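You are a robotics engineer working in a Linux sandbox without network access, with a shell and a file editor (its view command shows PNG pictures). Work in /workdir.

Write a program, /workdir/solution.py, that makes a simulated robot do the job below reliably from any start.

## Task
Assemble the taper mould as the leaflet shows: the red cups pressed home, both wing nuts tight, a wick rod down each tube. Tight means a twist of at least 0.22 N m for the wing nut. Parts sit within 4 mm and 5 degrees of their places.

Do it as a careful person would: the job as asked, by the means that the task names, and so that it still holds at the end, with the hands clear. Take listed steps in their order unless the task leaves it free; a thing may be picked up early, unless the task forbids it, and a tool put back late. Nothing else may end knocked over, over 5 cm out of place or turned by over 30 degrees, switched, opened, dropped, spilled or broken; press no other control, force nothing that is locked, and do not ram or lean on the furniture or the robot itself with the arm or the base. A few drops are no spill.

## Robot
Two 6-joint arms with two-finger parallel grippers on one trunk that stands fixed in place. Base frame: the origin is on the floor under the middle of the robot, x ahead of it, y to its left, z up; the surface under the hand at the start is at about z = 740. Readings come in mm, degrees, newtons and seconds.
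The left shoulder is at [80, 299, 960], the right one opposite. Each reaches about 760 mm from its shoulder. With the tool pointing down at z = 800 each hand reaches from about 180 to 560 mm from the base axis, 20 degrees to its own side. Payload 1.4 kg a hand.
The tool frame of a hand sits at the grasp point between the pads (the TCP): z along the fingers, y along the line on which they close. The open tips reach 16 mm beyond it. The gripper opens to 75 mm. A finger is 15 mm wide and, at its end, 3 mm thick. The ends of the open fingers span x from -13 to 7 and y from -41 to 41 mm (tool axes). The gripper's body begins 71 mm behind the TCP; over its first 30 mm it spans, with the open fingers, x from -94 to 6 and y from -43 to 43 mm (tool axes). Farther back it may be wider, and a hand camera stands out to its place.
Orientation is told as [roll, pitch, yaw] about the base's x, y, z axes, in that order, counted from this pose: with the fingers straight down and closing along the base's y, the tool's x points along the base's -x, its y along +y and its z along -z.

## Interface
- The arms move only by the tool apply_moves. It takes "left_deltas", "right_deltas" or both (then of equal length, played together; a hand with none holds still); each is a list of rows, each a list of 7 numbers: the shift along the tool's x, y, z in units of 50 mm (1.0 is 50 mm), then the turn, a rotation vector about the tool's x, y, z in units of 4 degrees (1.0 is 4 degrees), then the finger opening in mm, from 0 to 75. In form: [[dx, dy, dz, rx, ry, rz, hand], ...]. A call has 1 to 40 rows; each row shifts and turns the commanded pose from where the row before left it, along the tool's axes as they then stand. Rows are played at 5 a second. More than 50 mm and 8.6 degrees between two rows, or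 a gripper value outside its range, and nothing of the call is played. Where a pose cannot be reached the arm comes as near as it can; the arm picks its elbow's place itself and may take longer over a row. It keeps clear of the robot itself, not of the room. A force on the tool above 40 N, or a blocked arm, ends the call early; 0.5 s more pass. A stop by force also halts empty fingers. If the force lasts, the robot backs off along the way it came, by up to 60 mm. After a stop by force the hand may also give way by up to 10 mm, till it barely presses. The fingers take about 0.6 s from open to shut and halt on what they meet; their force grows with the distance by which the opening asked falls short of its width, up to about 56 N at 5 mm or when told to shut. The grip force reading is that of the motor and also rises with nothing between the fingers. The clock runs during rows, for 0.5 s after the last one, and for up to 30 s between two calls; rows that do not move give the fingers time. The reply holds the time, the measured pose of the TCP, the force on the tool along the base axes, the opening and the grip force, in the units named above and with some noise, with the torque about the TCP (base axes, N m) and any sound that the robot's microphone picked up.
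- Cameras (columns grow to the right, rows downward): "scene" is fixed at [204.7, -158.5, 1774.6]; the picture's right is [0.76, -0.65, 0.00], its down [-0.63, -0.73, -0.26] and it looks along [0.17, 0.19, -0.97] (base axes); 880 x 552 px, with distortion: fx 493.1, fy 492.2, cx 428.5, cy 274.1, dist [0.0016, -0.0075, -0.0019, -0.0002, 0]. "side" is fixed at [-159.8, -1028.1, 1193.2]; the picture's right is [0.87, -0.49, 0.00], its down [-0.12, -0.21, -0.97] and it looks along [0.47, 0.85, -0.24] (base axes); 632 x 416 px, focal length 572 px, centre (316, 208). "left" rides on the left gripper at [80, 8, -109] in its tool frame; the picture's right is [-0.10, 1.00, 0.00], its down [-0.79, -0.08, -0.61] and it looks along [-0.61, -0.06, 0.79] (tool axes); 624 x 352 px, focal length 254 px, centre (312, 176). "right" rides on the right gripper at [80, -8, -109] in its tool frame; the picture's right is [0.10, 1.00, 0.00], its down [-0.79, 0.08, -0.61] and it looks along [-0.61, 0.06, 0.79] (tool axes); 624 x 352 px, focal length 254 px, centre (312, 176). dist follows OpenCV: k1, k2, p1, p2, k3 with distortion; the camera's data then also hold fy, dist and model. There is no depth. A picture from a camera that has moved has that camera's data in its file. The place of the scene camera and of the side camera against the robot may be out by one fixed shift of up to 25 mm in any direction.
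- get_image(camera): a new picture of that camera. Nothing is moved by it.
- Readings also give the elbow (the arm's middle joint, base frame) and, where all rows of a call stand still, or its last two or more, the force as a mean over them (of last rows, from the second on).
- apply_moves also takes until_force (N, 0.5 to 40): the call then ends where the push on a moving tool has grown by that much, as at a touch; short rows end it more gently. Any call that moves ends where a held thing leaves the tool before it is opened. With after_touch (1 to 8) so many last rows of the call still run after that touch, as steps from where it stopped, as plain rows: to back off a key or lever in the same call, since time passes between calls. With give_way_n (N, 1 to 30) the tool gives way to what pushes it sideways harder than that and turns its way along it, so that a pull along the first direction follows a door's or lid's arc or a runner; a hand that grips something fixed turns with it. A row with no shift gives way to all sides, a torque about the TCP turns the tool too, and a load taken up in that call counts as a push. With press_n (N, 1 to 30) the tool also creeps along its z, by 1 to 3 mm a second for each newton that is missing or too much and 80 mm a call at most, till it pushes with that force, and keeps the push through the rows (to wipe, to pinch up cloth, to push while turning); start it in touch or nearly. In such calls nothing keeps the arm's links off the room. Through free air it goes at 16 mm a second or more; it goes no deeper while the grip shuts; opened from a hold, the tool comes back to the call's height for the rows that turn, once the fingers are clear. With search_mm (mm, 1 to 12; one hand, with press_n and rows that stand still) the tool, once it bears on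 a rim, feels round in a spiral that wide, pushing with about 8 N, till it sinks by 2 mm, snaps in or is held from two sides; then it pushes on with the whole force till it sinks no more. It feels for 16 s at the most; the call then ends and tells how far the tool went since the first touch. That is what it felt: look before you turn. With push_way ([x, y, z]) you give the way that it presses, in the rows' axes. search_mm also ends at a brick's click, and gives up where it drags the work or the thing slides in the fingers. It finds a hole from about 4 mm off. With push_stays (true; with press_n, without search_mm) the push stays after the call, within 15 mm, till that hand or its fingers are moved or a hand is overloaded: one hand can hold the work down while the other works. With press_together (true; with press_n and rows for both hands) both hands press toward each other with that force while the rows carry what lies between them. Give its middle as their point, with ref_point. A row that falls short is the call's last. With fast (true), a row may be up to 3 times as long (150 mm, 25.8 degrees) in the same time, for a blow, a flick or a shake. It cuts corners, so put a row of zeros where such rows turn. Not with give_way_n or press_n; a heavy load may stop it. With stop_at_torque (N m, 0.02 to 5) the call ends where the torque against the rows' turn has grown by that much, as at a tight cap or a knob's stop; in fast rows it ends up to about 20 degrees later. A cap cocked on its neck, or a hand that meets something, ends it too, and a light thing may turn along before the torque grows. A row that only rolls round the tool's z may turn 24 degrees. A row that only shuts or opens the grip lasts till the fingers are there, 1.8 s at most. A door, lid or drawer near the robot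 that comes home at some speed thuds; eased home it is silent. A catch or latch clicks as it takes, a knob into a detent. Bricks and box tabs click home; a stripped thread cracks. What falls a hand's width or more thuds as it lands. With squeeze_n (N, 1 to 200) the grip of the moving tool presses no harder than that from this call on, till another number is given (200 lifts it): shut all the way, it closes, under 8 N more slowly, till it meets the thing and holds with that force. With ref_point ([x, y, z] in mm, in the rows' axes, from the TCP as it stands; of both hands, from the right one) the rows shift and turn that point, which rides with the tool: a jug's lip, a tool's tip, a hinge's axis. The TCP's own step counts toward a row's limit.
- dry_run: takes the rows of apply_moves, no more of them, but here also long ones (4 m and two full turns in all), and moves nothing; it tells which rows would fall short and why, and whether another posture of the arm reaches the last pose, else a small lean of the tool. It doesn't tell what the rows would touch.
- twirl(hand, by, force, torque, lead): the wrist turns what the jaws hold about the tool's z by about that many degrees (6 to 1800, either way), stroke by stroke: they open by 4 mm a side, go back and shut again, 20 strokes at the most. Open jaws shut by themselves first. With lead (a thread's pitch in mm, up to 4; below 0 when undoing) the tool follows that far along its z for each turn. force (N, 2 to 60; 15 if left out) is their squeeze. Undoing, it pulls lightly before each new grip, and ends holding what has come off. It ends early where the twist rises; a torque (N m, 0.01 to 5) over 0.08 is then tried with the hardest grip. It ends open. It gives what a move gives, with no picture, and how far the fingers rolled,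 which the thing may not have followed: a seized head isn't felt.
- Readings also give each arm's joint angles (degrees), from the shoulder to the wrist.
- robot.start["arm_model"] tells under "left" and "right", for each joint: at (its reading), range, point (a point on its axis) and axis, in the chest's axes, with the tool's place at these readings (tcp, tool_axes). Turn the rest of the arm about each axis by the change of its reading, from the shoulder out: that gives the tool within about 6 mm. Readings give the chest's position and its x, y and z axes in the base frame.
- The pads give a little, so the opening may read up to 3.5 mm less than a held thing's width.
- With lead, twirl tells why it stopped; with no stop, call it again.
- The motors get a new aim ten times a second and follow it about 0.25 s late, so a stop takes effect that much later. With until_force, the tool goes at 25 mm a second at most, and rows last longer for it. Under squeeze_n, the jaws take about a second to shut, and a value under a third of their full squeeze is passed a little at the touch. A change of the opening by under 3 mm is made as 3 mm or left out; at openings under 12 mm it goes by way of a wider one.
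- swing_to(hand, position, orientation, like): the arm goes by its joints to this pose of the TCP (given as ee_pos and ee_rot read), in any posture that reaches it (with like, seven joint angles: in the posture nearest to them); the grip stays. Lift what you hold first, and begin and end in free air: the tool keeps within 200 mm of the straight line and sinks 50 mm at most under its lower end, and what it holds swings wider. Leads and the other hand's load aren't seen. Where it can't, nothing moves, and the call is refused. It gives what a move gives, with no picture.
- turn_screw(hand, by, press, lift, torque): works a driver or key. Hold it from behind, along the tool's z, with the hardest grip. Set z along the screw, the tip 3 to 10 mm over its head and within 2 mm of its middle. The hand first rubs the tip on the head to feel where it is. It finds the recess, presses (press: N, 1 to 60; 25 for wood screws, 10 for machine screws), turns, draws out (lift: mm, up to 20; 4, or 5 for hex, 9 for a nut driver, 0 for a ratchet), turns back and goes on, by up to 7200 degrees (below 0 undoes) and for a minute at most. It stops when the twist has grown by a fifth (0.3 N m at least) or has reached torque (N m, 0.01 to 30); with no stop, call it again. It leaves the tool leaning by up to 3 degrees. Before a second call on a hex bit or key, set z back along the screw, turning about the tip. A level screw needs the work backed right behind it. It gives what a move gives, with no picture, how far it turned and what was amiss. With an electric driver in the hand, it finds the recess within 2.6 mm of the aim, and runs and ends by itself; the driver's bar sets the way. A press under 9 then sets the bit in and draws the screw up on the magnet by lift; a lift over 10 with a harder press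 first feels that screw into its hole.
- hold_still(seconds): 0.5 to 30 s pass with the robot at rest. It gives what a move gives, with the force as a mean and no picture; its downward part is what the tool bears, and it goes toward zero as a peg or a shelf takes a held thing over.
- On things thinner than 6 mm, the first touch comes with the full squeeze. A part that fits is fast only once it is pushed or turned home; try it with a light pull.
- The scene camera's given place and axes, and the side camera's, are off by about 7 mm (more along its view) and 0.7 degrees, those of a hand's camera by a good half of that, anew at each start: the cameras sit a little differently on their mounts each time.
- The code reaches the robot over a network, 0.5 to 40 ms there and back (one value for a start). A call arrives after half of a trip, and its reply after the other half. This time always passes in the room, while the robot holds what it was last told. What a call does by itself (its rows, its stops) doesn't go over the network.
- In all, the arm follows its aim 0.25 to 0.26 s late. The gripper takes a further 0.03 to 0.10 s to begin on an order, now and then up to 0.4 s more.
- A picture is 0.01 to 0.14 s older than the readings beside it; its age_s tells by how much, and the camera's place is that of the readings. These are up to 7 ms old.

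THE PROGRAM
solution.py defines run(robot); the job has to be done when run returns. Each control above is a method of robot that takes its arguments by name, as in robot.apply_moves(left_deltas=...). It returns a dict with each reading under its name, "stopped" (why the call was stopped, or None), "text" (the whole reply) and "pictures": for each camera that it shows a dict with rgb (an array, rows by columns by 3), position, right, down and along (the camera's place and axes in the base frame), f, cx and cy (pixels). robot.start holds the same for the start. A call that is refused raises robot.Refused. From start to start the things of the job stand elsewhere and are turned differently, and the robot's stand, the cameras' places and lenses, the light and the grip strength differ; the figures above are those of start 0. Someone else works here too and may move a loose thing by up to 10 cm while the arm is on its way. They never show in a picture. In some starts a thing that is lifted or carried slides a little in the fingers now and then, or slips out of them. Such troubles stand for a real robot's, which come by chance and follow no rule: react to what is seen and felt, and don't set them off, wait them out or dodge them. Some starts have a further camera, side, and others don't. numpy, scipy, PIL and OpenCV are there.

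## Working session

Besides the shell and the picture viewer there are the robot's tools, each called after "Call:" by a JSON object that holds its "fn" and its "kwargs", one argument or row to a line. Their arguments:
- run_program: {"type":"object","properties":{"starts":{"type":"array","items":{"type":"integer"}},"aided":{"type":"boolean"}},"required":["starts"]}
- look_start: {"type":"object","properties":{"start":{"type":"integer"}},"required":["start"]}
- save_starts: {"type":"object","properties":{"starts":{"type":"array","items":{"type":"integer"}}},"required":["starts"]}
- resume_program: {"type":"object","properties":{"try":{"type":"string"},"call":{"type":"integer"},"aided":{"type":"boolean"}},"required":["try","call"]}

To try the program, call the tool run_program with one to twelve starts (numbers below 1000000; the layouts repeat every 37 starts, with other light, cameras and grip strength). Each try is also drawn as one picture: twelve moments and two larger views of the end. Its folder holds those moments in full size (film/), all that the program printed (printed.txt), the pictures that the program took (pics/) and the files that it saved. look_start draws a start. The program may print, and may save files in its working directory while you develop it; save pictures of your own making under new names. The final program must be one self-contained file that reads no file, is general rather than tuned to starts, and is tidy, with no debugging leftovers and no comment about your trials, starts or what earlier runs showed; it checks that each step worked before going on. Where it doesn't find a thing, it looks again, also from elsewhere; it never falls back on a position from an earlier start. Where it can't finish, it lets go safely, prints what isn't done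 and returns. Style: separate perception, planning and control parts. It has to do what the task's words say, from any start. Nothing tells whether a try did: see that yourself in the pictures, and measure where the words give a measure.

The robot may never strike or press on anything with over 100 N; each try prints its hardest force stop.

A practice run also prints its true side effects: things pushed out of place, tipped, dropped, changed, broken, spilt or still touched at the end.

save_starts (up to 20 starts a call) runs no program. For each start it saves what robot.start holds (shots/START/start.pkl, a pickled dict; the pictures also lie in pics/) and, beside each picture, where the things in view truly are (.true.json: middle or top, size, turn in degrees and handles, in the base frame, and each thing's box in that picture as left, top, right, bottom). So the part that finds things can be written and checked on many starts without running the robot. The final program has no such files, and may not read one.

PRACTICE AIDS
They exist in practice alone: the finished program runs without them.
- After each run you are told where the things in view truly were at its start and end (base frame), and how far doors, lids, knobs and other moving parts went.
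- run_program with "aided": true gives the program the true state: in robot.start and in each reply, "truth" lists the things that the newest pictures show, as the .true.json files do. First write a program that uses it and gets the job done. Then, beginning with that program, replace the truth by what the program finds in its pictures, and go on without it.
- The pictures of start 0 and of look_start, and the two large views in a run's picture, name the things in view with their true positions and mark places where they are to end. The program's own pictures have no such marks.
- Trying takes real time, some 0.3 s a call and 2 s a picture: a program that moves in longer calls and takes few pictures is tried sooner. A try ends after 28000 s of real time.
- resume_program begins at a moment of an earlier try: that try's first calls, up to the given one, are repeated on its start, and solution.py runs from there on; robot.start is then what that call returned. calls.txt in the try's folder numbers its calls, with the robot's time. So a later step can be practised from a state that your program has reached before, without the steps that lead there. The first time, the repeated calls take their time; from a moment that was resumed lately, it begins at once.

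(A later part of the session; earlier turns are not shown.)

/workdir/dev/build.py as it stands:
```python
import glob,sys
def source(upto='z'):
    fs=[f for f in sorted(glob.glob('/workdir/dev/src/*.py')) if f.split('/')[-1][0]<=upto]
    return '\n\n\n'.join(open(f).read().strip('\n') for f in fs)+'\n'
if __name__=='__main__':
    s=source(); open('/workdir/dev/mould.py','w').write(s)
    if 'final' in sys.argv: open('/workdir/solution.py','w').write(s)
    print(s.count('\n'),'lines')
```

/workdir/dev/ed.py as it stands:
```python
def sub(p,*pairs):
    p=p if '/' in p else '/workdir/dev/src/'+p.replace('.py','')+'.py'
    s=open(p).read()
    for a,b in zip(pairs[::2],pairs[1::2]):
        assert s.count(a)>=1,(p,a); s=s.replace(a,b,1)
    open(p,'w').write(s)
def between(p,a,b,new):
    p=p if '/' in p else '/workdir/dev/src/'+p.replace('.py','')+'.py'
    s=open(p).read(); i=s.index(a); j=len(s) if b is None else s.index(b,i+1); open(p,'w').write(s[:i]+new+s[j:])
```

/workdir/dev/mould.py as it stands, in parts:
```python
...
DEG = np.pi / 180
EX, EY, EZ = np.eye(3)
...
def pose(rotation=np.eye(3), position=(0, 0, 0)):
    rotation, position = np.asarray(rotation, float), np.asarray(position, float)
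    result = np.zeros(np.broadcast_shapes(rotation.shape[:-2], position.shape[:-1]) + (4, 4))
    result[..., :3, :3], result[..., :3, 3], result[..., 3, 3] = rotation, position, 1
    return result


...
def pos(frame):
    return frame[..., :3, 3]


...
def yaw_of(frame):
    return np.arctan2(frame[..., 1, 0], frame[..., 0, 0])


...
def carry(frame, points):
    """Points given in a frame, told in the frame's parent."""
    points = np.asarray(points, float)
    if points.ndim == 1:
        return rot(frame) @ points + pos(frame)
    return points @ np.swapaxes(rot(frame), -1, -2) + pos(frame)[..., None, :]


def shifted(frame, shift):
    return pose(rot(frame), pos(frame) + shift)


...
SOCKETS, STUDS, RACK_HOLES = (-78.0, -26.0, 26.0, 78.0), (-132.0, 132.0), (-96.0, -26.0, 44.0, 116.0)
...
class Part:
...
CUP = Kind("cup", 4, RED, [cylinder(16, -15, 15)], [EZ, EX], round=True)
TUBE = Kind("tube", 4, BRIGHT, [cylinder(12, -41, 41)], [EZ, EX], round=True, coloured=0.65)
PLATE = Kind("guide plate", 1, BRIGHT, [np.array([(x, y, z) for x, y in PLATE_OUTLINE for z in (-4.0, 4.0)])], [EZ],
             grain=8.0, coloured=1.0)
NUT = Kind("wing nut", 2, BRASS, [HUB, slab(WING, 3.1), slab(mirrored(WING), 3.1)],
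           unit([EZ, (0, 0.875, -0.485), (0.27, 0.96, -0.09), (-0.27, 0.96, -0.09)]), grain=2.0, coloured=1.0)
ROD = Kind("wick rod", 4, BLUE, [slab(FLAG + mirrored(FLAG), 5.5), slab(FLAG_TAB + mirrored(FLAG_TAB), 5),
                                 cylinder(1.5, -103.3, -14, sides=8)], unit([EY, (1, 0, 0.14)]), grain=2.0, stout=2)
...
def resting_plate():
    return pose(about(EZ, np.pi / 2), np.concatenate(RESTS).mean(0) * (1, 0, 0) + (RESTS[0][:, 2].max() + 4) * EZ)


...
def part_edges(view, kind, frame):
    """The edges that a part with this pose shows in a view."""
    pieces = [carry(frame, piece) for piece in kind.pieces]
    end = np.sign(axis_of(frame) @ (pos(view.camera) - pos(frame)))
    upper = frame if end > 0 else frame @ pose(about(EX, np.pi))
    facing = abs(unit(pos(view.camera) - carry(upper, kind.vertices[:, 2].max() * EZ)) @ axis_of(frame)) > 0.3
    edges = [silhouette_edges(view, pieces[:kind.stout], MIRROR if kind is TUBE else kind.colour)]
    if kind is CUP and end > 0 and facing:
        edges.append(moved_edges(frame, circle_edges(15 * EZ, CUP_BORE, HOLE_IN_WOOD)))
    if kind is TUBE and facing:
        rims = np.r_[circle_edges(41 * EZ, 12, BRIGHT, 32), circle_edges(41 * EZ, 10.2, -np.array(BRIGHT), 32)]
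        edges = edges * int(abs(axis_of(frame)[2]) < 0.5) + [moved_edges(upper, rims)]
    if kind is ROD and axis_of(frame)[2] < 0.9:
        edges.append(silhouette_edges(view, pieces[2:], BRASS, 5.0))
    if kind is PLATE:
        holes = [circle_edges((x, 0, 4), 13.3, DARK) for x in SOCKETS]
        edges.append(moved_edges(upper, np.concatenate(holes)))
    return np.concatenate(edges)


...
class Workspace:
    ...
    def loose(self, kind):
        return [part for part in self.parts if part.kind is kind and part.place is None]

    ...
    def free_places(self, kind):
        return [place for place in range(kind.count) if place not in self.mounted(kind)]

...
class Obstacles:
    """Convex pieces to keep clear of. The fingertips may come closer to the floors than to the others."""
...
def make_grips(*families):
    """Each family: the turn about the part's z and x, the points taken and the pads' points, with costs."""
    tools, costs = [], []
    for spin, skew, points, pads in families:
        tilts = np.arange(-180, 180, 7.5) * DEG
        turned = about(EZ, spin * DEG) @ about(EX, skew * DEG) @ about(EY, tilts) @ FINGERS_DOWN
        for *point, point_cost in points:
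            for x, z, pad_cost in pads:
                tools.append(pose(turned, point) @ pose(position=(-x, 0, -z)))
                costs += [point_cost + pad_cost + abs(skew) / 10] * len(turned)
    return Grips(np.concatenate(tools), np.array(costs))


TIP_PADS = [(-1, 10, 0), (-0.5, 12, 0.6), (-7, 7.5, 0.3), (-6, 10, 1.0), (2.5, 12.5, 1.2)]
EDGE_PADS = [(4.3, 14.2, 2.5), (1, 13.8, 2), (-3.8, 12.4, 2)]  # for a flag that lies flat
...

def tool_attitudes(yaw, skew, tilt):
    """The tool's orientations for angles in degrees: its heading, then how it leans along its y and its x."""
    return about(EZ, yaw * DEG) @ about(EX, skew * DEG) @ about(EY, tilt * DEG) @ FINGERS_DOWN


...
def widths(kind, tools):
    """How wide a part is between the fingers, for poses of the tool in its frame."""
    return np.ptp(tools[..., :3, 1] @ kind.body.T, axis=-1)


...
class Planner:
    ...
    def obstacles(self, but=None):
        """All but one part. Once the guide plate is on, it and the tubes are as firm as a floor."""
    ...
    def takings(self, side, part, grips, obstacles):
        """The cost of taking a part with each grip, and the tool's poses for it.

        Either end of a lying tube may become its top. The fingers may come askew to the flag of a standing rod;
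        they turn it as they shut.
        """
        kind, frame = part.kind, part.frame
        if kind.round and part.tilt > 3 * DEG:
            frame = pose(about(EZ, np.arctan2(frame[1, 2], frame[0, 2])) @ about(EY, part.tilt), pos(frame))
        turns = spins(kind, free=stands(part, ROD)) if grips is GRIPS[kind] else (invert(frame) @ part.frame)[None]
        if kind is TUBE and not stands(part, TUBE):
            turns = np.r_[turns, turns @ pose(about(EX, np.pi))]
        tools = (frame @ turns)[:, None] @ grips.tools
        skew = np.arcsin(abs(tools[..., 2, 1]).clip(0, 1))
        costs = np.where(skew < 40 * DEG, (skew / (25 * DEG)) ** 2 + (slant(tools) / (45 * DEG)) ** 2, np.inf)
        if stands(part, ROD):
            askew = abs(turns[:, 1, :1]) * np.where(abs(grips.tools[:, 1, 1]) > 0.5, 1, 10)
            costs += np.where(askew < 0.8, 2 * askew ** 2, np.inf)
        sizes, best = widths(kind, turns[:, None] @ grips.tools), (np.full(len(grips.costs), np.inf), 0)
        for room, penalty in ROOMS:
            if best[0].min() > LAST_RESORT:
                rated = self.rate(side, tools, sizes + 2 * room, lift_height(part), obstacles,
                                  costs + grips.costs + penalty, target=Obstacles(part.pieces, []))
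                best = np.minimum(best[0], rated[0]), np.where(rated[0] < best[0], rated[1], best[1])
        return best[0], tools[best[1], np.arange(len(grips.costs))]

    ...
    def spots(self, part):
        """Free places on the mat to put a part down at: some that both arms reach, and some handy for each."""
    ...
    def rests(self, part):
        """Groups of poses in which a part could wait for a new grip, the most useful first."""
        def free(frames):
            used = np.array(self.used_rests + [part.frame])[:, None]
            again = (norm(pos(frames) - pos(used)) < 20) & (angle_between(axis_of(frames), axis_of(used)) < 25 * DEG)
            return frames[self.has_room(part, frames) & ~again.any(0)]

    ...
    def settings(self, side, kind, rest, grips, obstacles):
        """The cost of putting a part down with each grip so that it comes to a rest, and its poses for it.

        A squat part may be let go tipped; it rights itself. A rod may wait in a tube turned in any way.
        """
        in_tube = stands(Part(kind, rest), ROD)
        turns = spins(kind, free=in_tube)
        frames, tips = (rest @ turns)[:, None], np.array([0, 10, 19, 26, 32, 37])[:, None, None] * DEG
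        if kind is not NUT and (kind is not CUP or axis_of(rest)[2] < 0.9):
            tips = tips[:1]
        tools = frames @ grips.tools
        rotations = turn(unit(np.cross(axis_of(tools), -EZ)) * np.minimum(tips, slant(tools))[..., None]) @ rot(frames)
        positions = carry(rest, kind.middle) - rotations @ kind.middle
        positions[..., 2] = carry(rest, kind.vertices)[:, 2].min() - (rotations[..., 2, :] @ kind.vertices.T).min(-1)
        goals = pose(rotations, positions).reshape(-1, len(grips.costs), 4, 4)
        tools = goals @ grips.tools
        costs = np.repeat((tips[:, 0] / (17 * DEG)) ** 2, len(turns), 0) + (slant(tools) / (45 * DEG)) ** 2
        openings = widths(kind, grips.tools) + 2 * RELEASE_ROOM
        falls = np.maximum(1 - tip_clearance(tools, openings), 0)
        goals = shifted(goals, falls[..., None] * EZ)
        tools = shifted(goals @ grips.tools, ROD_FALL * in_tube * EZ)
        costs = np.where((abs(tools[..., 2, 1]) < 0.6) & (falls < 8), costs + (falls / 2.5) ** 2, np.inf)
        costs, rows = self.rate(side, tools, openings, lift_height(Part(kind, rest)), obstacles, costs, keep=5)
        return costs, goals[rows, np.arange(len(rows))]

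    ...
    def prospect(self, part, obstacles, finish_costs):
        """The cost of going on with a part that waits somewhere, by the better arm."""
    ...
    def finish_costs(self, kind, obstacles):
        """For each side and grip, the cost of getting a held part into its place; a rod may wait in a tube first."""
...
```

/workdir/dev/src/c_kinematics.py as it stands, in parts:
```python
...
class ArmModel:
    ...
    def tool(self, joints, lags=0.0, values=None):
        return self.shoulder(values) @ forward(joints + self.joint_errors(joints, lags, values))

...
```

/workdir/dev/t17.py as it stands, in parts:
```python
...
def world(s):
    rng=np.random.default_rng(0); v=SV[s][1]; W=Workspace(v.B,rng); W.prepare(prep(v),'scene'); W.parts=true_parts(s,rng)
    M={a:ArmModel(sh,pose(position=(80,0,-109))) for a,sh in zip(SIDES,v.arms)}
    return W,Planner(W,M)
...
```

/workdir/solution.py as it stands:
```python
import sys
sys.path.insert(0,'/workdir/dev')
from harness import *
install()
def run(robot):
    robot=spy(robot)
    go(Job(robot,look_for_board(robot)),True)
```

View /workdir/runs/028_start139/film.png

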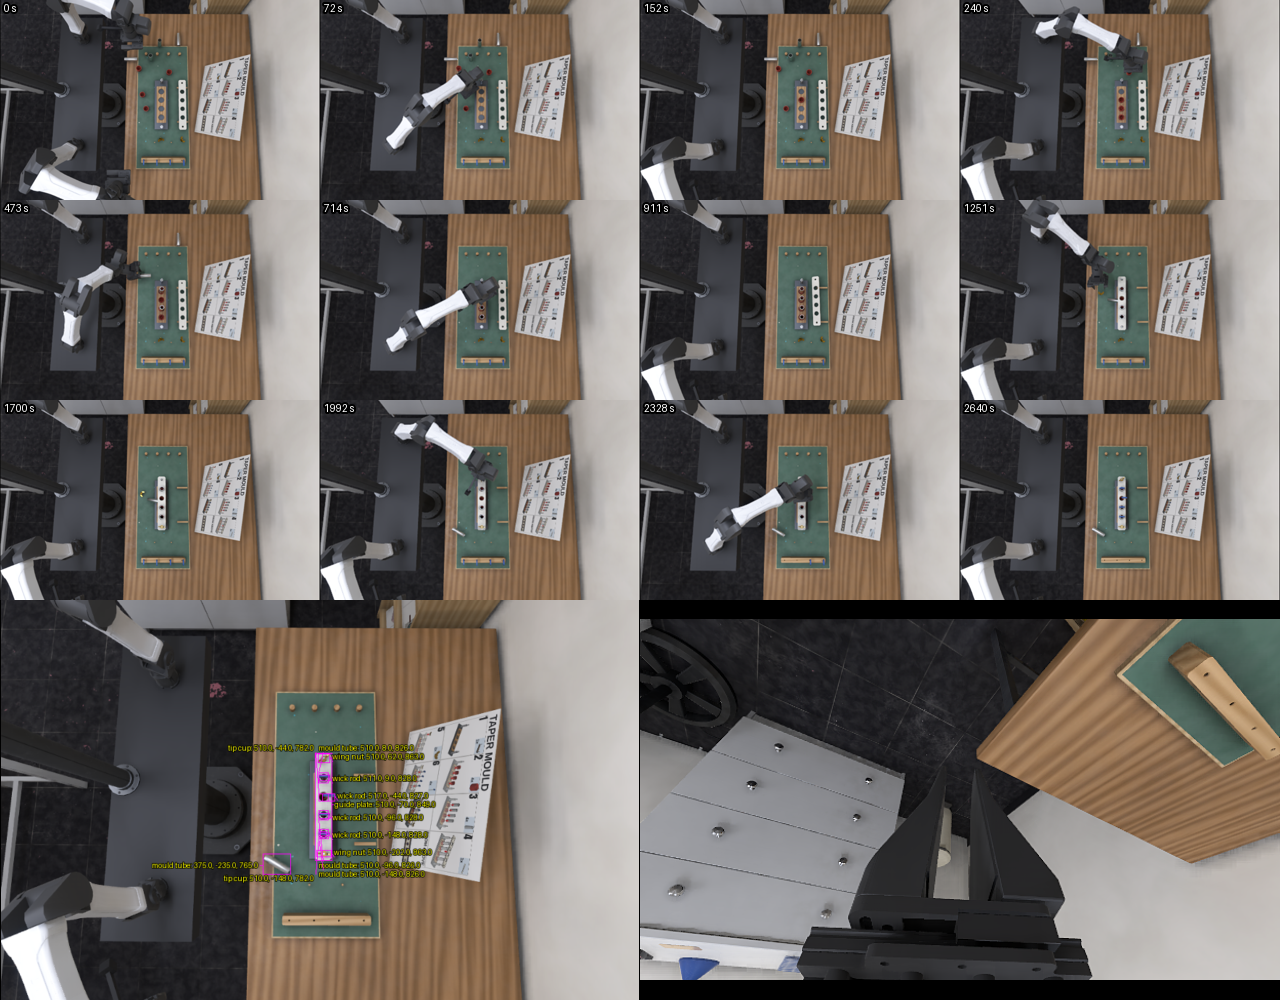

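```bash
cd /workdir/dev; cat src/h_clearance.py; cat src/m_arm.py; cat t17.py; cat t42.py
```

```text
# ======================================================================================================
# Planning: reach, clearance and routes
# ======================================================================================================

TABLE = corners((-260, -900, 700), (700, 900, TABLE_TOP))
FLOORS = [TABLE, BOARD, BASE, BLOCK + 3 * EZ] + RESTS  # the fingers go down with a cup as it is pressed home
FIXTURES = [RACK] + POSTS + [cylinder(radius, MAT_TOP, top, (x, y), 8) for x, y, radius, top in PEGS]
LEAST_GAP, SAFE_GAP, GOOD_GAP, TRAVEL_GAP = 0.5, 3.0, 9.0, 14.0
LEAST_BEND, SAFE_BEND = 10 * DEG, 22 * DEG
LAST_RESORT = 30.0  # the cost of going below a safe gap or a safe bend of the elbow
FINGERTIP_BALL = 5.0  # only the balls of the fingertips are smaller than this


class Obstacles:
    """Convex pieces to keep clear of. The fingertips may come closer to the floors than to the others."""

    def __init__(self, pieces, floors=FLOORS):
        self.pieces = [(piece.min(0), piece.max(0), faces(piece).astype(np.float32), is_floor)
                       for group, is_floor in ((pieces, False), (floors, True)) for piece in group]

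    def gaps(self, balls, at_work=False):
        """The least gap, up to a little over the one for travel, for each set of balls (x, y, z, radius)."""
        flat, far = balls.reshape(-1, 4).astype(np.float32), TRAVEL_GAP + 1
        gaps = np.full(len(flat), far, np.float32)
        lows, highs = (np.ascontiguousarray(flat[:, :3].T + sign * (flat[:, 3] + far)) for sign in (-1, 1))
        low_most, high_most = lows.min(1, initial=np.inf), highs.max(1, initial=-np.inf)
        for low, high, planes, is_floor in self.pieces:
            if (low < high_most).all() and (high > low_most).all():
                near = np.flatnonzero((lows[2] < high[2]) & (lows[1] < high[1]) & (highs[1] > low[1]))
                near = near[(lows[0, near] < high[0]) & (highs[0, near] > low[0])]
                heights = (planes[:, :3] @ flat[near, :3].T + planes[:, 3:]).max(0) - flat[near, 3]
                if is_floor and at_work:
                    heights = np.where(flat[near, 3] < FINGERTIP_BALL, 5 + 4 * heights, heights)
                gaps[near] = np.minimum(gaps[near], heights)
        return gaps.reshape(balls.shape[:-1]).min(-1)


def hand_balls():
    """Balls that fill the shut hand, and for each the side to which it moves as the hand opens."""
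    levels, balls = np.array(FINGER_LEVELS[::-1]), []
    for z in (14.7, 10, 4, -3, -11, -21, -33, -47, -62):
        back, radius = np.interp(z, levels[:, 0], levels[:, 1]), np.interp(z, levels[:, 0], levels[:, 2]) / 2
        for x in np.linspace(back + radius, FINGER_FRONT - radius, int((FINGER_FRONT - back) / (2 * radius + 4)) + 2):
            balls += [(x, side * radius, z, radius + 0.02 * (14.7 - z), side) for side in (1, -1)]
    balls += [(x, y, -84, 19, 0) for x in (-80, -56, -32, -8) for y in (-29, 0, 29)]
    balls += [(-44, 0, z, 36, 0) for z in (-115, -145)] + [(x, 0, -117, 12, 0) for x in (5, 25, 45, 65)]
    return np.array(balls + [(87, y, -119, 24, 0) for y in (-6, 6)])


HAND_BALLS = hand_balls()


def arm_balls(model, joints, opening, load=np.zeros((0, 3))):
    """Balls that fill the hand, the wrist and the forearm at these joint readings, with a load's points."""
    points, axes, tool = chain(joints + model.joint_errors(joints, 0.0))
    hand = HAND_BALLS[:, :3] + np.asarray(opening)[..., None, None] / 2 * HAND_BALLS[:, 4:] * EY
    elbow, pitch, lean = points[..., 2, :], points[..., 3, :], points[..., 4, :]
    links = [lean, lean + 60 * axes[..., 4, :], pitch, 0.75 * pitch + 0.25 * elbow, 0.5 * pitch + 0.5 * elbow]
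    centres = np.concatenate([carry(tool, hand), np.stack(links, -2), carry(tool, load)], -2)
    radii = np.r_[HAND_BALLS[:, 3], 40, 40, 42, 36, 36, np.zeros(len(load))]
    return np.concatenate([carry(model.shoulder(), centres), radii[:, None] + 0 * centres[..., :1]], -1)


def strain(model, joints):
    """A cost for postures near the ends of the arm's reach; infinite beyond them."""
    both = np.stack([joints, joints + model.joint_errors(joints, 0.0)])
    margin = np.minimum(both - JOINT_LOW, JOINT_HIGH - both).min((0, -1))
    margin, bend = np.minimum(margin - 3 * DEG, 70 * DEG - abs(joints[..., 4])), joints[..., 2] + np.pi / 2
    costs = np.maximum(1 - np.minimum(margin, bend - SAFE_BEND) / (12 * DEG), 0) ** 2 + LAST_RESORT * (bend < SAFE_BEND)
    return np.where((margin > 0) & (bend > LEAST_BEND), costs, np.inf)


def crowding(gaps):
    costs = 2 * np.maximum((GOOD_GAP - gaps) / (GOOD_GAP - SAFE_GAP), 0) ** 2 + LAST_RESORT * (gaps < SAFE_GAP)
    return np.where(gaps > LEAST_GAP, costs, np.inf)


def slant(tools):
    return angle_between(axis_of(tools), -EZ)


def raised(joints, heights):
    """The joints with the hand so much higher, or as near to that as the arm gets."""
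    tools = shifted(forward(joints), heights[..., None] * EZ)
    for _ in range(3):
        lifted, stretch = inverse(tools)
        lack = np.maximum((UPPER_ARM + FOREARM) * (1 - np.cos(SAFE_BEND / 2)) - stretch, 0)
        tools = shifted(tools, -1.1 * lack[..., None] * heading(lifted[..., 0]))
    lifted = np.clip(inverse(tools)[0], JOINT_LOW + 2 * DEG, JOINT_HIGH - 2 * DEG)
    lifted[..., 4:] = joints[..., 4:]
    return lifted


def upper_hull(heights):
    """The lowest arch that passes over all these evenly spaced heights."""
    first, last, between = np.ix_(*[np.arange(len(heights))] * 3)
    chords = heights[first] + (heights[last] - heights[first]) * (between - first) / np.maximum(last - first, 1)
    return np.where((first <= between) & (between <= last), chords, 0).max((0, 1))


def route(model, start, goal, opening, load, obstacles):
    """Joint readings that lead from one posture to another in an arch over everything."""
    count = int(np.clip(abs(goal - start).max() / (2.5 * DEG), 3, 48))
    direct, heights = np.linspace(start, goal, count), np.arange(0, 260, 12.0)
    postures = raised(direct[:, None] + 0 * heights[:, None], heights + 0 * direct[:, :1])
    gaps = obstacles.gaps(arm_balls(model, postures, opening, load))
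    tight = gaps < np.minimum(TRAVEL_GAP, gaps.max(1, keepdims=True))
    needed = np.minimum((tight * (heights + heights[1])).max(1), heights[-1])
    arch = upper_hull(np.maximum(needed, np.maximum(np.r_[needed[1:], 0], np.r_[0, needed[:-1]])))
    climb, sink = np.arange(0, arch[0], 10), np.arange(0, arch[-1], 10)[::-1]
    return raised(direct[np.r_[0 * climb, np.arange(count), 0 * sink - 1].astype(int)], np.r_[climb, arch, sink])[1:]
# ======================================================================================================
# Control: one arm
# ======================================================================================================

JOINT_STIFFNESS = np.array([80, 80, 80, 10, 10, 10]) * 1e3
JOINT_DRAG = np.array([0.25, 0.7, 0.6, 0.45, 0.42, 0.44]) * DEG
MOST_BIAS, END_MARGIN, MOST_MISS = 1.2 * DEG, 1.0 * DEG, 12.0
ROWS_PER_CALL = 40
ROW_UNITS = np.repeat([50, 4 * DEG], 3)
ROW_GRAIN = np.repeat([0.1, 0.01 * DEG], 3)  # rows in whole steps of this are followed exactly
SHAKE = JOINT_DRAG * (1.6, 1, -1, 1, 1, 1)
PULSE = np.array([0.25, 0.5, 0.7, 0.85, 1, 1, 0.75, 0.5, 0.25, 0])


def check(stopped):
    if stopped:
        raise Interrupted(stopped)


def within_row_limits(start, commands):
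    """The joint vectors, with further ones between those that lie too far apart for one row."""
    while True:
        starts = np.r_[start[None], commands[:-1]]
        steps = difference(forward(commands), forward(starts))
        counts = np.maximum(norm(steps[:, :3]) / 48, norm(steps[:, 3:]) / (8.4 * DEG)).astype(int) + 1
        if counts.max() == 1:
            return commands
        commands = np.concatenate([np.linspace(a, b, count + 1)[1:] for a, b, count in zip(starts, commands, counts)])


class Arm:
    """Moves one arm by its joints, keeps track of what it was last told, and learns where it truly is."""

    def __init__(self, robot, side, board, random):
        self.robot, self.side, self.random, self.sounds = robot, side, random, ""
        self._read(robot.start)
        self.command, self.command_known = self.joints, False
        self.opening, self.bias = WIDE_OPEN, np.zeros(6)
        picture = robot.start["pictures"][side]
        seat = invert(shoulder_frame(side) @ forward(self.joints)) @ View(picture).camera
        self.model = ArmModel(invert(board) @ shoulder_frame(side), seat)

    def _read(self, reply):
        def reading(name):
            return np.array(reply[f"{self.side}_{name}"], float)

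        joints = read_joints(self.side, reading("joint angles"))
        reported = invert(shoulder_frame(self.side)) @ read_pose(reading("ee_pos"), reading("ee_rot"))
        weights = 1 / np.r_[np.full(3, 0.12), np.full(3, 0.08 * DEG)]
        slopes, gap = jacobian(joints) * weights[:, None], difference(reported, forward(joints)) * weights
        self.joints = joints + np.linalg.solve(slopes.T @ slopes + np.eye(6) / (0.07 * DEG) ** 2, slopes.T @ gap)
        self.force, self.moment = reading("wrist_force"), reading("moment")
        self.width, self.grip_force, self.reply = float(reading("gripper_width")), reading("finger_force"), reply
        self.sounds += " ".join(line for line in reply["text"].splitlines() if line.startswith("heard"))

    @property
    def lags(self):
        return self.command - self.joints

    @property
    def tool(self):
        return self.model.tool(self.joints, self.lags)

    def within_range(self, joints):
        """The nearest joint readings at which no joint, as read or as it truly stands, is at its end."""
        errors = self.model.joint_errors(joints)
        return np.clip(joints, JOINT_LOW + END_MARGIN - errors.clip(max=0), JOINT_HIGH - END_MARGIN - errors.clip(0))

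    def play(self, commands, opening=None, **options):
        """Plays one row for each commanded joint vector. Gives the reason if the robot stopped it early."""
        self.opening = self.opening if opening is None else float(np.clip(opening, 0, WIDE_OPEN))
        commands = within_row_limits(self.command, self.within_range(np.array(commands)))
        for first in range(0, len(commands), ROWS_PER_CALL):
            rows, frame = [], forward(self.command)
            for goal in forward(commands[first:first + ROWS_PER_CALL]):
                step = (difference(invert(frame) @ goal, np.eye(4)) / ROW_GRAIN).round() * ROW_GRAIN
                frame = frame @ nudged(np.eye(4), step)
                rows.append([*(step / ROW_UNITS).tolist(), self.opening])
            try:
                self._read(self.robot.apply_moves(**{f"{self.side}_deltas": rows}, **options))
            except self.robot.Refused as refusal:
                return str(refusal)
            self.command = inverse(frame)[0]
            if self.reply["stopped"]:
                self.command, self.command_known = self.joints, False
                return self.reply["stopped"]
            if "out of reach" in self.reply["text"]:
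                self.command, self.command_known = self.joints + self.bias, False
        return None

    def rest(self, rows=1, opening=None, **options):
        return self.play([self.command] * rows, opening, **options)

    def anchor(self):
        """Tells the robot the present pose outright, so that the rows start from a known one. In free air only."""
        frame = shoulder_frame(self.side) @ forward(self.joints)
        joints = self.joints
        try:
            self._read(self.robot.swing_to(hand=self.side, position=pos(frame).tolist(),
                                           orientation=pose_angles(frame).tolist()))
        except self.robot.Refused:
            return
        self.command, self.command_known = joints, not self.reply["stopped"]

    def paced(self, path, speed):
        """Rows along a path of joint vectors, eased at both ends, at about this many mm for each row."""
        path = np.r_[self.command[None], path]
        frames = forward(path)
        steps = difference(frames[1:], frames[:-1])
        lengths = np.max([norm(steps[:, :3]), 290 * norm(steps[:, 3:]), 290 * abs(np.diff(path, axis=0)).max(1)], 0)
        run = np.r_[0, np.cumsum(lengths + 1e-6)]
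        count = int(run[-1] / speed) + 2
        pace = np.minimum(1, np.minimum(np.arange(count) + 1, count - np.arange(count)) / 2.5)
        stations = np.cumsum(pace) / pace.sum() * run[-1]
        return np.stack([np.interp(stations, run, column) for column in path.T], 1)

    def follow(self, path, speed=30.0, opening=None, **options):
        """Moves along a path of joint readings, leading each joint by what its friction holds it back."""
        path = np.r_[self.joints[None], path]
        lead, leads = self.lags - self.bias, []
        for step in np.diff(path, axis=0):
            lead = np.clip(lead + 3 * step, -JOINT_DRAG, JOINT_DRAG)
            leads.append(lead)
        return self.play(self.paced(path[1:] + self.bias + leads, speed), opening, **options)

    def shake(self, path, rocking=SHAKE):
        """Rocks the joints as they go along a path, less and less at its end, so that friction leaves them there."""
        swings = np.r_[np.full(len(path) - 1, 1.6), np.linspace(1.6, 0.6, 7), 0]
        path = np.r_[path, [path[-1]] * 7]
        return self.play(path + (swings * (-1.0) ** np.arange(len(swings))[::-1])[:, None] * rocking)

    def creep(self, tools, point=(0, 0, 0), weight=0.0):
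        """Shakes along poses near the present one. The first joint, whose play is the worst, stays where it is.

        The others make up for it at a point that rides with the tool, and bear down on it with a weight (N).
        Gives the readings that they aimed at.
        """
        joints = self.model.solve(tools)[0]
        slopes = jacobian(self.joints, point) * np.repeat([1, 40], 3)[:, None]
        lack = joints[:, 0] - self.joints[0] - self.model.play(self.lags)[0]
        joints[:, 1:] += lack[:, None] * np.linalg.lstsq(slopes[:, 1:], slopes[:, 0], rcond=None)[0]
        commands = np.c_[np.full(len(joints), self.command[0]), (joints + self.bias)[:, 1:]]
        check(self.shake(commands + self.yielding(-weight * EZ, point), SHAKE * (np.arange(6) > 0)))
        return joints[-1]

    def miss(self, goal, point):
        return norm((carry(self.tool, point) - carry(goal, point)) * (1, 1, 0.5))

    def settle(self, goal, point=(0, 0, 0), tolerance=0.6, tries=4):
        """Brings a point that rides with the tool to its place at the goal pose."""
        for attempt in range(tries):
            aimed = self.model.solve(goal)[0]
            if attempt == 0 and abs(aimed[0] - self.joints[0]) > 0.25 * DEG:
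                check(self.shake((aimed + self.bias)[None]))
            else:
                aimed = self.creep(goal[None], point)
            if self.miss(goal, point) > MOST_MISS:
                raise Interrupted("something is in the hand's way")
            self.bias[1:] += (aimed - self.joints)[1:] * (0.6 if attempt == 0 else 0.4)
            self.bias = np.clip(self.bias, -MOST_BIAS, MOST_BIAS)
            if self.miss(goal, point) < tolerance:
                break

    def sink(self, goal, point=(0, 0, 0), step=2.5):
        """Creeps straight down to a pose."""
        height = max(pos(self.tool)[2] - pos(goal)[2], 0)
        heights = np.linspace(height, 0, int(height / step) + 2)[1:]
        self.creep(shifted(goal, heights[:, None] * EZ), point)

    def line(self, goal):
        """The joint readings along a straight way of the tool, as far as the arm can follow it."""
        step = difference(goal, self.tool)
        count = int(max(norm(step[:3]), 290 * norm(step[3:])) / 8) + 1
        path, stretch = self.model.solve(blend(self.tool, goal, np.arange(count + 1) / count))
        possible = (self.within_range(path) == path).all(1) & (stretch > 0)
        return path[1:max(np.argmin(np.r_[True, possible[1:], False]), 2)]

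    def yielding(self, force, point):
        """How far the command has to lead the joints for a point that rides with the tool to exert this force."""
        return force @ rot(self.model.shoulder()) @ jacobian(self.joints, point)[:3] / JOINT_STIFFNESS

    def push(self, force, point, aslant=0.0):
        """Pushes down with a point of the tool for a moment; a little outward too, where that spares the wrist.

        Gives the reason if the robot stopped the push.
        """
        shoulder = self.model.shoulder()
        lever = carry(self.tool, point) - carry(shoulder, chain(self.joints)[0][3])
        outward = unit((pos(self.tool) - pos(shoulder)) * (1, 1, 0))
        way = np.clip(lever @ outward / -lever[2], 0, aslant) * outward - EZ
        return self.play(self.command + PULSE[:, None] * self.yielding(force * way, point))

    def heard(self, sound):
        """Whether a sound came since it was last asked for."""
        came, self.sounds = sound in self.sounds, self.sounds.replace(sound, "")
        return came

    def picture(self):
        """A view of the hand's camera, with the hand itself hidden, placed by what is known of the arm."""
        picture = self.robot.get_image(camera=self.side)["pictures"][self.side]
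        view = View(picture)
        if self.width > WIDE_OPEN - 1 and len(self.model.seat_sightings) < 6:
            fit = locate_seat(picture, self.model.nominal_seat)
            if fit.share > 0.6:
                self.model.learn_seat(fit.frame, fit.information)
        view.camera = self.model.seat()
        view.hide(finger_pieces(self.width), 5)
        view.hide(HAND_BODY, 16)
        view.camera = self.model.camera(self.joints, self.lags)
        return view

    def locate(self, view):
        """Finds from the board where the camera of the latest view truly was. Tells whether that is known well."""
        doubt = self.model.camera_doubt(self.joints, self.lags)
        fit = view.fit = locate_camera(view, doubt, self.random)
        if fit.surprise > 60 or fit.found < 0.45 * fit.sought - 8:
            fit = view.fit = locate_camera(view, doubt + spread(12, 3), self.random)
            if fit.found < max(100, 0.65 * fit.sought):
                return False
        if fit.found < 50:
            return np.trace(doubt[:3, :3]) < 1.5 ** 2
        self.model.learn(self.joints, self.lags, fit.frame, fit.information)
        view.camera = fit.frame
        return True
"""planner on true layouts"""
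from t14 import *
def true_parts(s,rng):
    P=[]
    for t in truth(s):
        k=kind_of(t); c=t['c']
        if k is None: continue
        if k is ROD: f=racked_rod(c[0])
        elif k is PLATE: f=resting_plate()
        elif k is NUT:
            R=about(EZ,t['yaw']*DEG)@about(EX,t['tilt']*DEG)
            if t['tilt'] in(95,153,154): R=R@about(EZ,22*DEG)
            f=lowered(k,pose(R,c-R@[0,0,5]))
        elif t['tilt']<5: f=pose(position=c)
        else:
            out=np.array([np.sign(c[0]),0,0.]) if abs(c[1])<385 and abs(c[0])>160 else EY
            if s==5 and k is TUBE and c[0]>160: out=heading(25*DEG)
            if k is TUBE: f=pose(swing(EZ,out),c)
            else: f=pose(turn(np.cross(EZ,out)*t['tilt']*DEG),c)
        P.append(Part(k,f))
    return P
def world(s):
    rng=np.random.default_rng(0); v=SV[s][1]; W=Workspace(v.B,rng); W.prepare(prep(v),'scene'); W.parts=true_parts(s,rng)
    M={a:ArmModel(sh,pose(position=(80,0,-109))) for a,sh in zip(SIDES,v.arms)}
    return W,Planner(W,M)
SV=pickle.load(open('/workdir/tmp/sv.pkl','rb'))
if __name__=='__main__':
  kinds=[k for k in(CUP,TUBE,PLATE,NUT,ROD)]; only=os.environ.get("K")
  for s in map(int,sys.argv[1:]):
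    W,P=world(s); t0=time.time(); o=f'{s} {base_of(s)[:2].astype(int)}'
    for k in kinds:
        o+=" "+k.name.split()[-1][0].upper()+":"; n=0
        if only and o[-2] not in only:
            for p,i in zip(W.loose(k),W.free_places(k)): p.frame=PLACES[k][i]; p.place=i; p.fast=True
        while (W.free_places(k) or any(p.slack for p in W.parts)) and n<14:
            n+=1; free=W.free_places(k); tk=P.plan_taking([p for p in W.parts if p.slack] or W.loose(k))
            if not np.isfinite(tk.cost):
                o+=' FAIL'+str([(p.middle[:2].astype(int).tolist(),round(p.tilt/DEG)) for p in W.loose(k)])
                for p,i in zip(W.loose(k),W.free_places(k)): p.frame=PLACES[k][i]; p.place=i; p.fast=True
                break
            tk.part.place=None; W.parts.remove(tk.part); W.held=tk.part; pt=P.plan_putting(tk.side,tk.part,tk.grip); W.held=None; W.parts.append(tk.part)
            if not np.isfinite(pt.cost): o+=' NOPUT'; break
            o+=f" {tk.side[0]}{slant(tk.tool)/DEG:.0f}>{slant(pt.goal@tk.grip)/DEG:.0f}"
            if k is PLATE: o+=f' sk{np.arcsin(abs(tk.tool[2,1]))/DEG:.0f} off{abs(pos(tk.tool@pose(position=(-4,0,1)))[1]):.0f}'
            if pt.place is None:
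                o+='s'; f=pt.goal; P.used_rests.append(f)
                if k is PLATE: o+=str(pos(f)[:2].astype(int))+str(round(yaw_of(f)/DEG))
                if k in(NUT,CUP) and axis_of(f)[2]>.7: f=pose(swing(axis_of(f),EZ)@rot(f),pos(f))
                tk.part.frame=pt.goal if k is ROD and axis_of(f)[2]>.7 else lowered(k,levelled(k,f))
                if tk.part.tilt>.1: o+='L'
            else: tk.part.frame,tk.part.place,tk.part.fast=pt.goal,pt.place,pt.for_good; P.used_rests=[]; o+=f'#{pt.place}'+'w'*(not pt.for_good) if k is ROD else ''
    print(o,f'{time.time()-t0:.0f}s',flush=True)
"""planner on randomly fallen / displaced parts: t42.py kind n"""
from t17 import *
kind=NAME[sys.argv[1]]; rng=np.random.default_rng(int(sys.argv[3]) if len(sys.argv)>3 else 0); bad=0; N=int(sys.argv[2]); res=[]
def scene(s,kind):
    W,P=world(s)
    for k in ORDER[:ORDER.index(kind)]:
        for p,i in zip(W.loose(k),W.free_places(k)): p.frame=PLACES[k][i]; p.place=i; p.fast=True
    L=W.loose(kind); t=L[rng.integers(len(L))]; order=range(4) if kind is not ROD else [3,2,1,0]
    if kind is not ROD: order=rng.permutation(kind.count)
    n=rng.integers(kind.count)
    for p,i in zip([p for p in L if p is not t][:n],order): p.frame=PLACES[kind][i]; p.place=i; p.fast=True
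    return W,P,t
def play(W,P,t):
    o='';n=0
    while not t.fast and n<6:
        n+=1; tk=P.plan_taking([t])
        if not np.isfinite(tk.cost): return o+' FAIL',False
        W.parts.remove(t); t.place=None; W.held=t; pt=P.plan_putting(tk.side,t,tk.grip); W.held=None; W.parts.append(t)
        if not np.isfinite(pt.cost): return o+' NOPUT',False
        o+=f" {tk.side[0]}{slant(tk.tool)/DEG:.0f}>{slant(pt.goal@tk.grip)/DEG:.0f}({tk.cost:.0f})"
        if pt.place is None:
            f=pt.goal; P.used_rests.append(f)
            if kind in(NUT,CUP) and axis_of(f)[2]>.7: f=pose(swing(axis_of(f),EZ)@rot(f),pos(f))
            t.frame=lowered(kind,levelled(kind,f)); o+='s'
        else: t.place=pt.place; t.fast=pt.for_good; t.frame=pt.goal; o+=f'#{pt.place}'
    return o,t.fast
for i in range(N):
    s=rng.integers(37); W,P,t=scene(s,kind)
    while True:
        c=t.middle*(1,1,0)+heading(rng.uniform(0,7))*rng.uniform(0,100)
        if kind is ROD: c=np.array([rng.uniform(-140,160),rng.uniform(-400,150),0])
        up=kind.rests[rng.integers(len(kind.rests))] if kind is NUT else kind.rests[-1]
        R=about(EZ,rng.uniform(0,7))@swing(up,EZ); f=lowered(kind,pose(R,c-R@kind.middle)); pts=carry(f,kind.wires)
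        if np.ptp(ground(pts))<1 and ground(pts).max()<=MAT_TOP and c[0]>-195 and Obstacles(W.pieces(t)+FIXTURES+(W.leaflet or []),[]).gaps(np.pad(pts,((0,0),(0,1))))>2: break
    t.frame=f; t0=time.time(); o,ok=play(W,P,t); bad+=not ok
    print(s,base_of(s)[:2].astype(int),c[:2].astype(int),'dir',round(np.arctan2(*axis_of(f)[[1,0]])/DEG),'tilt',round(Part(kind,f).tilt/DEG),o,f'{time.time()-t0:.0f}s',flush=True)
print(kind.name,'bad',bad,'of',N)
```

```bash
cd /workdir/dev; cp -r src src_028; python3 - <<'EOF'
from ed import *
sub('i_plans',
'''    """Each family: the turn about the part's z and x, the points taken and the pads' points, with costs."""
    tools, costs = [], []
    for spin, skew, points, pads in families:
        tilts = np.arange(-180, 180, 7.5) * DEG
''','''    """Each family: the turns about the part's z, x and y, the points taken and the pads' points, with costs."""
    tools, costs = [], []
    for spin, skew, tilt_range, points, pads in families:
        tilts = np.arange(*tilt_range, 7.5) * DEG
''')
between('i_plans','TIP_PADS = [','def tool_attitudes','''ALL_ROUND = (-180, 180)
TIP_PADS = [(-1, 10, 0), (-0.5, 12, 0.6), (-7, 7.5, 0.3), (-6, 10, 1.0), (2.5, 12.5, 1.2)]
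EDGE_PADS = [(4.3, 14.2, 2.5), (1, 13.8, 2), (-3.8, 12.4, 2)]  # for a flag that lies flat
PLATE_POINTS = [(x, 0, 0, (x / 90) ** 2) for x in range(-120, 121, 30)]
PLATE_WEB = 32.0  # the opening at which two fingers hold the plate from inside neighbouring holes
GRIPS = {
    CUP: make_grips((0, 0, ALL_ROUND, [(0, 0, 5, 0), (0, 0, 9, 0.3)], [(-1, 10, 0.2), (-3, 6, 0), (-1, 12.5, 1.5)])),
    TUBE: make_grips((0, 0, ALL_ROUND, [(0, 0, 25, 0), (0, 0, 8, 0.5)], [(-1, 9, 0.6), (-3, 3, 0), (-1, 12, 1.8)])),
    PLATE: make_grips(*[(0, skew, (-30, 31), PLATE_POINTS, [(-2, 7, 0.3), (-4, 1, 0)]) for skew in (0, 14, -14)],
                      (0, 0, (-30, 31), PLATE_POINTS, [(-1, 12, 1), (0, 13.3, 2)]),
                      (90, 0, (-37.5, 8), [(0, 0, 4, 0), (-52, 0, 4, 3), (52, 0, 4, 3)],
                       [(-2.2, 6.3, 0), (-1, 9.3, 1.5), (0, 11, 3)])),
    NUT: make_grips((0, 0, ALL_ROUND, [(0, 0, 0.5, 0)], TIP_PADS[:2]),
                    (90, 0, ALL_ROUND, [(0, 0, 8.1, 1)], [(-2, 7, 0)])),
    ROD: make_grips((0, 0, ALL_ROUND, [(0, 0, 3, 0)], [(-1, 9, 0)]),
                    (90, 0, ALL_ROUND, [(0, 0, 0, 1)], TIP_PADS[:3] + EDGE_PADS)),
}


''')
sub('i_plans',
'''    return np.ptp(tools[..., :3, 1] @ kind.body.T, axis=-1)
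''','''    in_holes = (kind is PLATE) & (abs(tools[..., 0, 1]) > 0.7)
    return np.where(in_holes, PLATE_WEB, np.ptp(tools[..., :3, 1] @ kind.body.T, axis=-1))
''',
'''        sizes, best = widths(kind, turns[:, None] @ grips.tools), (np.full(len(grips.costs), np.inf), 0)
''','''        sizes, best = widths(kind, turns[:, None] @ grips.tools), (np.full(len(grips.costs), np.inf), 0)
        target = None if kind is PLATE else Obstacles(part.pieces, [])
''',
'''costs + grips.costs + penalty, target=Obstacles(part.pieces, []))''','''costs + grips.costs + penalty, target=target)''',
'''        if kind is PLATE:
            yield free(shifted(resting_plate(), np.array([(-23, y, 0) for y in (42, -42, 0)])))
''','')
EOF
cat ed.py; python3 build.py; K=P OMP_NUM_THREADS=1 python3 t17.py $(seq 0 36) 2>&1 | sed 's/C: T: //; s/ N: R://'
```

```text
def sub(p,*pairs):
    p=p if '/' in p else '/workdir/dev/src/'+p.replace('.py','')+'.py'
    s=open(p).read()
    for a,b in zip(pairs[::2],pairs[1::2]):
        assert s.count(a)>=1,(p,a); s=s.replace(a,b,1)
    open(p,'w').write(s)
def between(p,a,b,new):
    p=p if '/' in p else '/workdir/dev/src/'+p.replace('.py','')+'.py'
    s=open(p).read(); i=s.index(a); j=len(s) if b is None else s.index(b,i+1); open(p,'w').write(s[:i]+new+s[j:])
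2832 lines
0 [460  30] P: r26>26 sk14 off0 0s
1 [510  30] P: l20>20 sk14 off123 0s
2 [460 -20] P: r26>26 sk14 off0 0s
3 [510 -20] P: l20>20 sk14 off123 0s
4 [510 -20] P: r20>20 sk14 off123 0s
5 [ 460 -120] P: r20>20 sk14 off0 0s
6 [ 510 -120] P: r20>20 sk14 off60 0s
7 [510  80] P: l20>20 sk14 off123 0s
8 [460 -20] P: r26>26 sk14 off0 0s
9 [510 -70] P: r14>14 sk14 off122 0s
10 [460  30] P: l20>20 sk14 off60 0s
11 [410 -20] P: r23>23 sk0 off0 0s
12 [ 510 -120] P: r14>14 sk14 off122 0s
13 [510 -20] P: FAIL[([127, 0], 0)] 0s
14 [510  30] P: l14>14 sk14 off122 0s
15 [460 -20] P: r14>14 sk14 off122 0s
16 [460  30] P: l20>20 sk14 off0 0s
17 [510 -70] P: r14>14 sk14 off122 0s
18 [510  30] P: l20>20 sk14 off123 0s
19 [ 460 -120] P: r20>20 sk14 off0 0s
20 [510 -70] P: r16>16 sk14 off121 0s
21 [410  30] P: l30>30 sk0 off1 0s
22 [460  30] P: l20>20 sk14 off60 0s
23 [510 -70] P: r16>16 sk14 off121 0s
24 [510  80] P: FAIL[([127, 0], 0)] 0s
25 [410 -70] P: r15>15 sk0 off0 0s
26 [510  30] P: l20>20 sk14 off123 0s
27 [ 460 -120] P: r20>20 sk14 off0 0s
28 [510 -70] P: r20>20 sk14 off60 0s
29 [510 -20] P: r14>14 sk14 off122 0s
30 [ 460 -120] P: r23>23 sk0 off0 0s
31 [410 -70] P: r23>23 sk0 off0 0s
32 [510 -70] P: FAIL[([127, 0], 0)] 0s
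33 [510  30] P: r26>26 sk14 off124 0s
34 [510  80] P: FAIL[([127, 0], 0)] 0s
35 [460 -20] P: r20>20 sk14 off0 0s
36 [460  30] P: l20>20 sk14 off60 0s
```

```bash
cd /workdir/dev; cat > t60.py <<'EOF'
from t17 import *
s=int(sys.argv[1]); W,P=world(s)
for k in (CUP,TUBE):
    for p,i in zip(W.loose(k),W.free_places(k)): p.frame=PLACES[k][i]; p.place=i; p.fast=True
part=W.loose(PLATE)[0]; G=GRIPS[PLATE]; O=P.obstacles(but=part); fc=P.finish_costs(PLATE,O)
hole=abs(G.tools[:,0,1])>.7
print('spots',np.array(P.spots(part))[:,:2].tolist())
for side in SIDES:
    c,t=P.takings(side,part,G,O); print(side,'take hole',np.sort(c[hole])[:6],'edge',np.sort(c[~hole])[:4],'finish',np.sort(fc[side])[:4])
    ch=np.argsort(c)[:min(70,np.isfinite(c).sum())]
    for g in P.rests(part):
        for r in g[:6]:
            print('  rest',pos(r),round(yaw_of(r)/DEG),np.sort(P.settings(side,PLATE,r,G[ch],O)[0])[:3],round(P.prospect(Part(PLATE,r),O,fc),1))
EOF
OMP_NUM_THREADS=1 python3 t60.py 13
```

```text
spots [[-120.0, 0.0], [-120.0, 105.0], [-120.0, -90.0], [-120.0, 45.0], [-75.0, 210.0], [-105.0, -135.0], [-120.0, -45.0], [-105.0, 150.0], [-90.0, -180.0]]
left take hole [inf inf inf inf inf inf] edge [inf inf inf inf] finish [1.3 1.5 2.5 2.7]Traceback (most recent call last):
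  File "/workdir/dev/t60.py", line 13, in <module>
    print('  rest',pos(r),round(yaw_of(r)/DEG),np.sort(P.settings(side,PLATE,r,G[ch],O)[0])[:3],round(P.prospect(Part(PLATE,r),O,fc),1))
                                                       ~~~~~~~~~~^^^^^^^^^^^^^^^^^^^^^^
  File "/workdir/dev/mould.py", line 1864, in settings
    goals = pose(rotations, positions).reshape(-1, len(grips.costs), 4, 4)
ValueError: cannot reshape array of size 0 into shape (0,4,4)
```

```bash
cd /workdir/dev; python3 - <<'EOF'
from ed import *
between('i_plans','PLATE_POINTS = [','GRIPS = {','''PLATE_POINTS = [(x, 0, 0, (x / 75) ** 2) for x in range(-120, 121, 30)]
# With one finger in a hole, a hand that has to lean far over still gets a good hold of the plate, by the web beside it.
PLATE_WEB = 14.0
WEB_POINTS = [(x, side * (22 - PLATE_WEB / 2), 0, 1 + (x / 50) ** 2) for x in SOCKETS for side in (1, -1)]
''')
between('i_plans','    PLATE: make_grips(','    NUT: make_grips(','''    PLATE: make_grips(*[(0, skew, (-30, 31), PLATE_POINTS, [(-2, 7, 0.3), (-4, 1, 0)]) for skew in (0, 14, -14)],
                      (0, 0, (-30, 31), PLATE_POINTS, [(-1, 12, 1), (0, 13.3, 2)]),
                      *[(0, skew, (-30, 8), WEB_POINTS, [(-1.5, 8, 0), (-0.5, 10.5, 1)]) for skew in (26, -26)],
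                      *[(0, skew, (-30, 8), WEB_POINTS, [(-1, 10.5, 2), (0, 12.5, 4)]) for skew in (0, 14, -14)]),
''')
sub('i_plans',
'''    in_holes = (kind is PLATE) & (abs(tools[..., 0, 1]) > 0.7)
    return np.where(in_holes, PLATE_WEB,''','''    by_web = (kind is PLATE) & (abs(carry(tools, 10 * EZ)[..., 1]) > 9)
    return np.where(by_web, PLATE_WEB,''',
'(falls < 8)','(falls < 11)')
sub('/workdir/dev/t60.py',"hole=abs(G.tools[:,0,1])>.7","hole=widths(PLATE,G.tools)<20")
sub('/workdir/dev/t17.py',"off{abs(pos(tk.tool@pose(position=(-4,0,1)))[1]):.0f}'","off{abs(carry(tk.grip,10*EZ)[0]):.0f} w{widths(PLATE,tk.grip):.0f} ({tk.cost:.0f})'")
EOF
python3 build.py; OMP_NUM_THREADS=1 python3 t60.py 13; K=P OMP_NUM_THREADS=1 python3 t17.py $(seq 0 36) 2>&1 | sed 's/C: T: //; s/ N: R://'
```

```text
2834 lines
spots [[-120.0, 0.0], [-120.0, 105.0], [-120.0, -90.0], [-120.0, 45.0], [-75.0, 210.0], [-105.0, -135.0], [-120.0, -45.0], [-105.0, 150.0], [-90.0, -180.0]]
left take hole [6.4 6.4 7.2 7.5 8.1 8.1] edge [inf inf inf inf] finish [1.3 1.5 2.5 2.7]
  rest [-120.    0.  757.] 90 [14.2 16.2 18. ] 11.6
  rest [-120.  105.  757.] 90 [12.6 12.7 13.3] 6.5
  rest [-120.  -90.  757.] 90 [14.1 16.1 17.9] 5.7
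  rest [-120.   45.  757.] 90 [13.9 14.  14.2] 8.3
  rest [-105. -135.  757.] 90 [14.1 16.1 17.9] 6.0
  rest [-120.  -45.  757.] 90 [14.1 16.1 17.9] 5.7
right take hole [6.  6.4 7.2 7.2 7.7 8. ] edge [inf inf inf inf] finish [1.2 1.5 2.5 2.7]
  rest [-120.    0.  757.] 90 [14.2 16.1 16.2] 11.6
  rest [-120.  105.  757.] 90 [14.1 16.1 16.1] 6.5
  rest [-120.  -90.  757.] 90 [12.7 12.8 13.3] 5.7
  rest [-120.   45.  757.] 90 [14.1 16.1 16.1] 8.3
  rest [-105. -135.  757.] 90 [12.5 12.8 13.2] 6.0
  rest [-120.  -45.  757.] 90 [13.7 13.7 14. ] 5.7
0 [460  30] P: r26>26 sk14 off1 w45 (6) 0s
1 [510  30] P: l16>16 sk14 off77 w14 (28)s[-105   75]90 l8>8 sk0 off0 w44 (5) 3s
2 [460 -20] P: r26>26 sk14 off1 w45 (6) 0s
3 [510 -20] P: l20>20 sk14 off117 w45 (25) 1s
4 [510 -20] P: r16>16 sk14 off77 w14 (29)s[-120  -60]-90 r15>15 sk0 off1 w44 (5) 3s
5 [ 460 -120] P: r20>20 sk14 off1 w45 (5) 0s
6 [ 510 -120] P: r20>20 sk14 off61 w45 (12) 0s
7 [510  80] P: l20>20 sk14 off117 w45 (25) 2s
8 [460 -20] P: r26>26 sk14 off1 w45 (6) 0s
9 [510 -70] P: r16>16 sk14 off25 w14 (26)s[-105  -90]-90 r15>15 sk0 off1 w44 (4) 3s
10 [460  30] P: l20>20 sk14 off61 w45 (11) 0s
11 [410 -20] P: r23>23 sk0 off1 w44 (1) 0s
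12 [ 510 -120] P: r16>16 sk14 off25 w14 (25)s[-105  -45]-90 r7>8 sk0 off0 w44 (4) 2s
13 [510 -20] P: r27>27 sk26 off78 w14 (36)s[-120  -90]-90 r15>15 sk0 off1 w44 (6) 2s
14 [510  30] P: l14>14 sk14 off118 w45 (25) 2s
15 [460 -20] P: r26>26 sk14 off27 w14 (24)s[-120   15]90 r15>15 sk0 off1 w44 (4) 2s
16 [460  30] P: l20>20 sk14 off1 w45 (5) 0s
17 [510 -70] P: r16>16 sk14 off25 w14 (27)s[-120   14]-90 r15>15 sk0 off1 w44 (4) 2s
18 [510  30] P: l16>16 sk14 off77 w14 (28)s[-105   75]90 l8>8 sk0 off0 w44 (5) 3s
19 [ 460 -120] P: r20>20 sk14 off1 w45 (5) 0s
20 [510 -70] P: r14>14 sk14 off25 w14 (24)s[-105  -44]90 r15>15 sk0 off1 w44 (4) 3s
21 [410  30] P: l30>30 sk0 off0 w44 (2) 0s
22 [460  30] P: l20>20 sk14 off61 w45 (11) 0s
23 [510 -70] P: r14>14 sk14 off25 w14 (24)s[-120   15]90 r15>15 sk0 off1 w44 (4) 2s
24 [510  80] P: l26>26 sk26 off26 w14 (31)s[-120  -90]-90 l8>8 sk0 off0 w44 (4) 3s
25 [410 -70] P: r15>15 sk0 off1 w44 (1) 0s
26 [510  30] P: l20>20 sk14 off117 w45 (25) 1s
27 [ 460 -120] P: r20>20 sk14 off1 w45 (5) 0s
28 [510 -70] P: r20>20 sk14 off61 w45 (12) 0s
29 [510 -20] P: r14>14 sk14 off118 w45 (25) 2s
30 [ 460 -120] P: r23>23 sk0 off7 w44 (4) 0s
31 [410 -70] P: r23>23 sk0 off1 w44 (1) 0s
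32 [510 -70] P: r26>26 sk26 off26 w14 (31)s[-120   45]90 r7>8 sk0 off0 w44 (4) 3s
33 [510  30] P: l33>33 sk14 off79 w14 (32)s[-105   89]-90 l15>15 sk0 off1 w44 (5) 3s
34 [510  80] P: l33>33 sk14 off79 w14 (30)s[-120  -30]-90 l8>8 sk0 off0 w44 (4) 3s
35 [460 -20] P: r20>20 sk14 off1 w45 (4) 0s
36 [460  30] P: l20>20 sk14 off61 w45 (11) 0s
```

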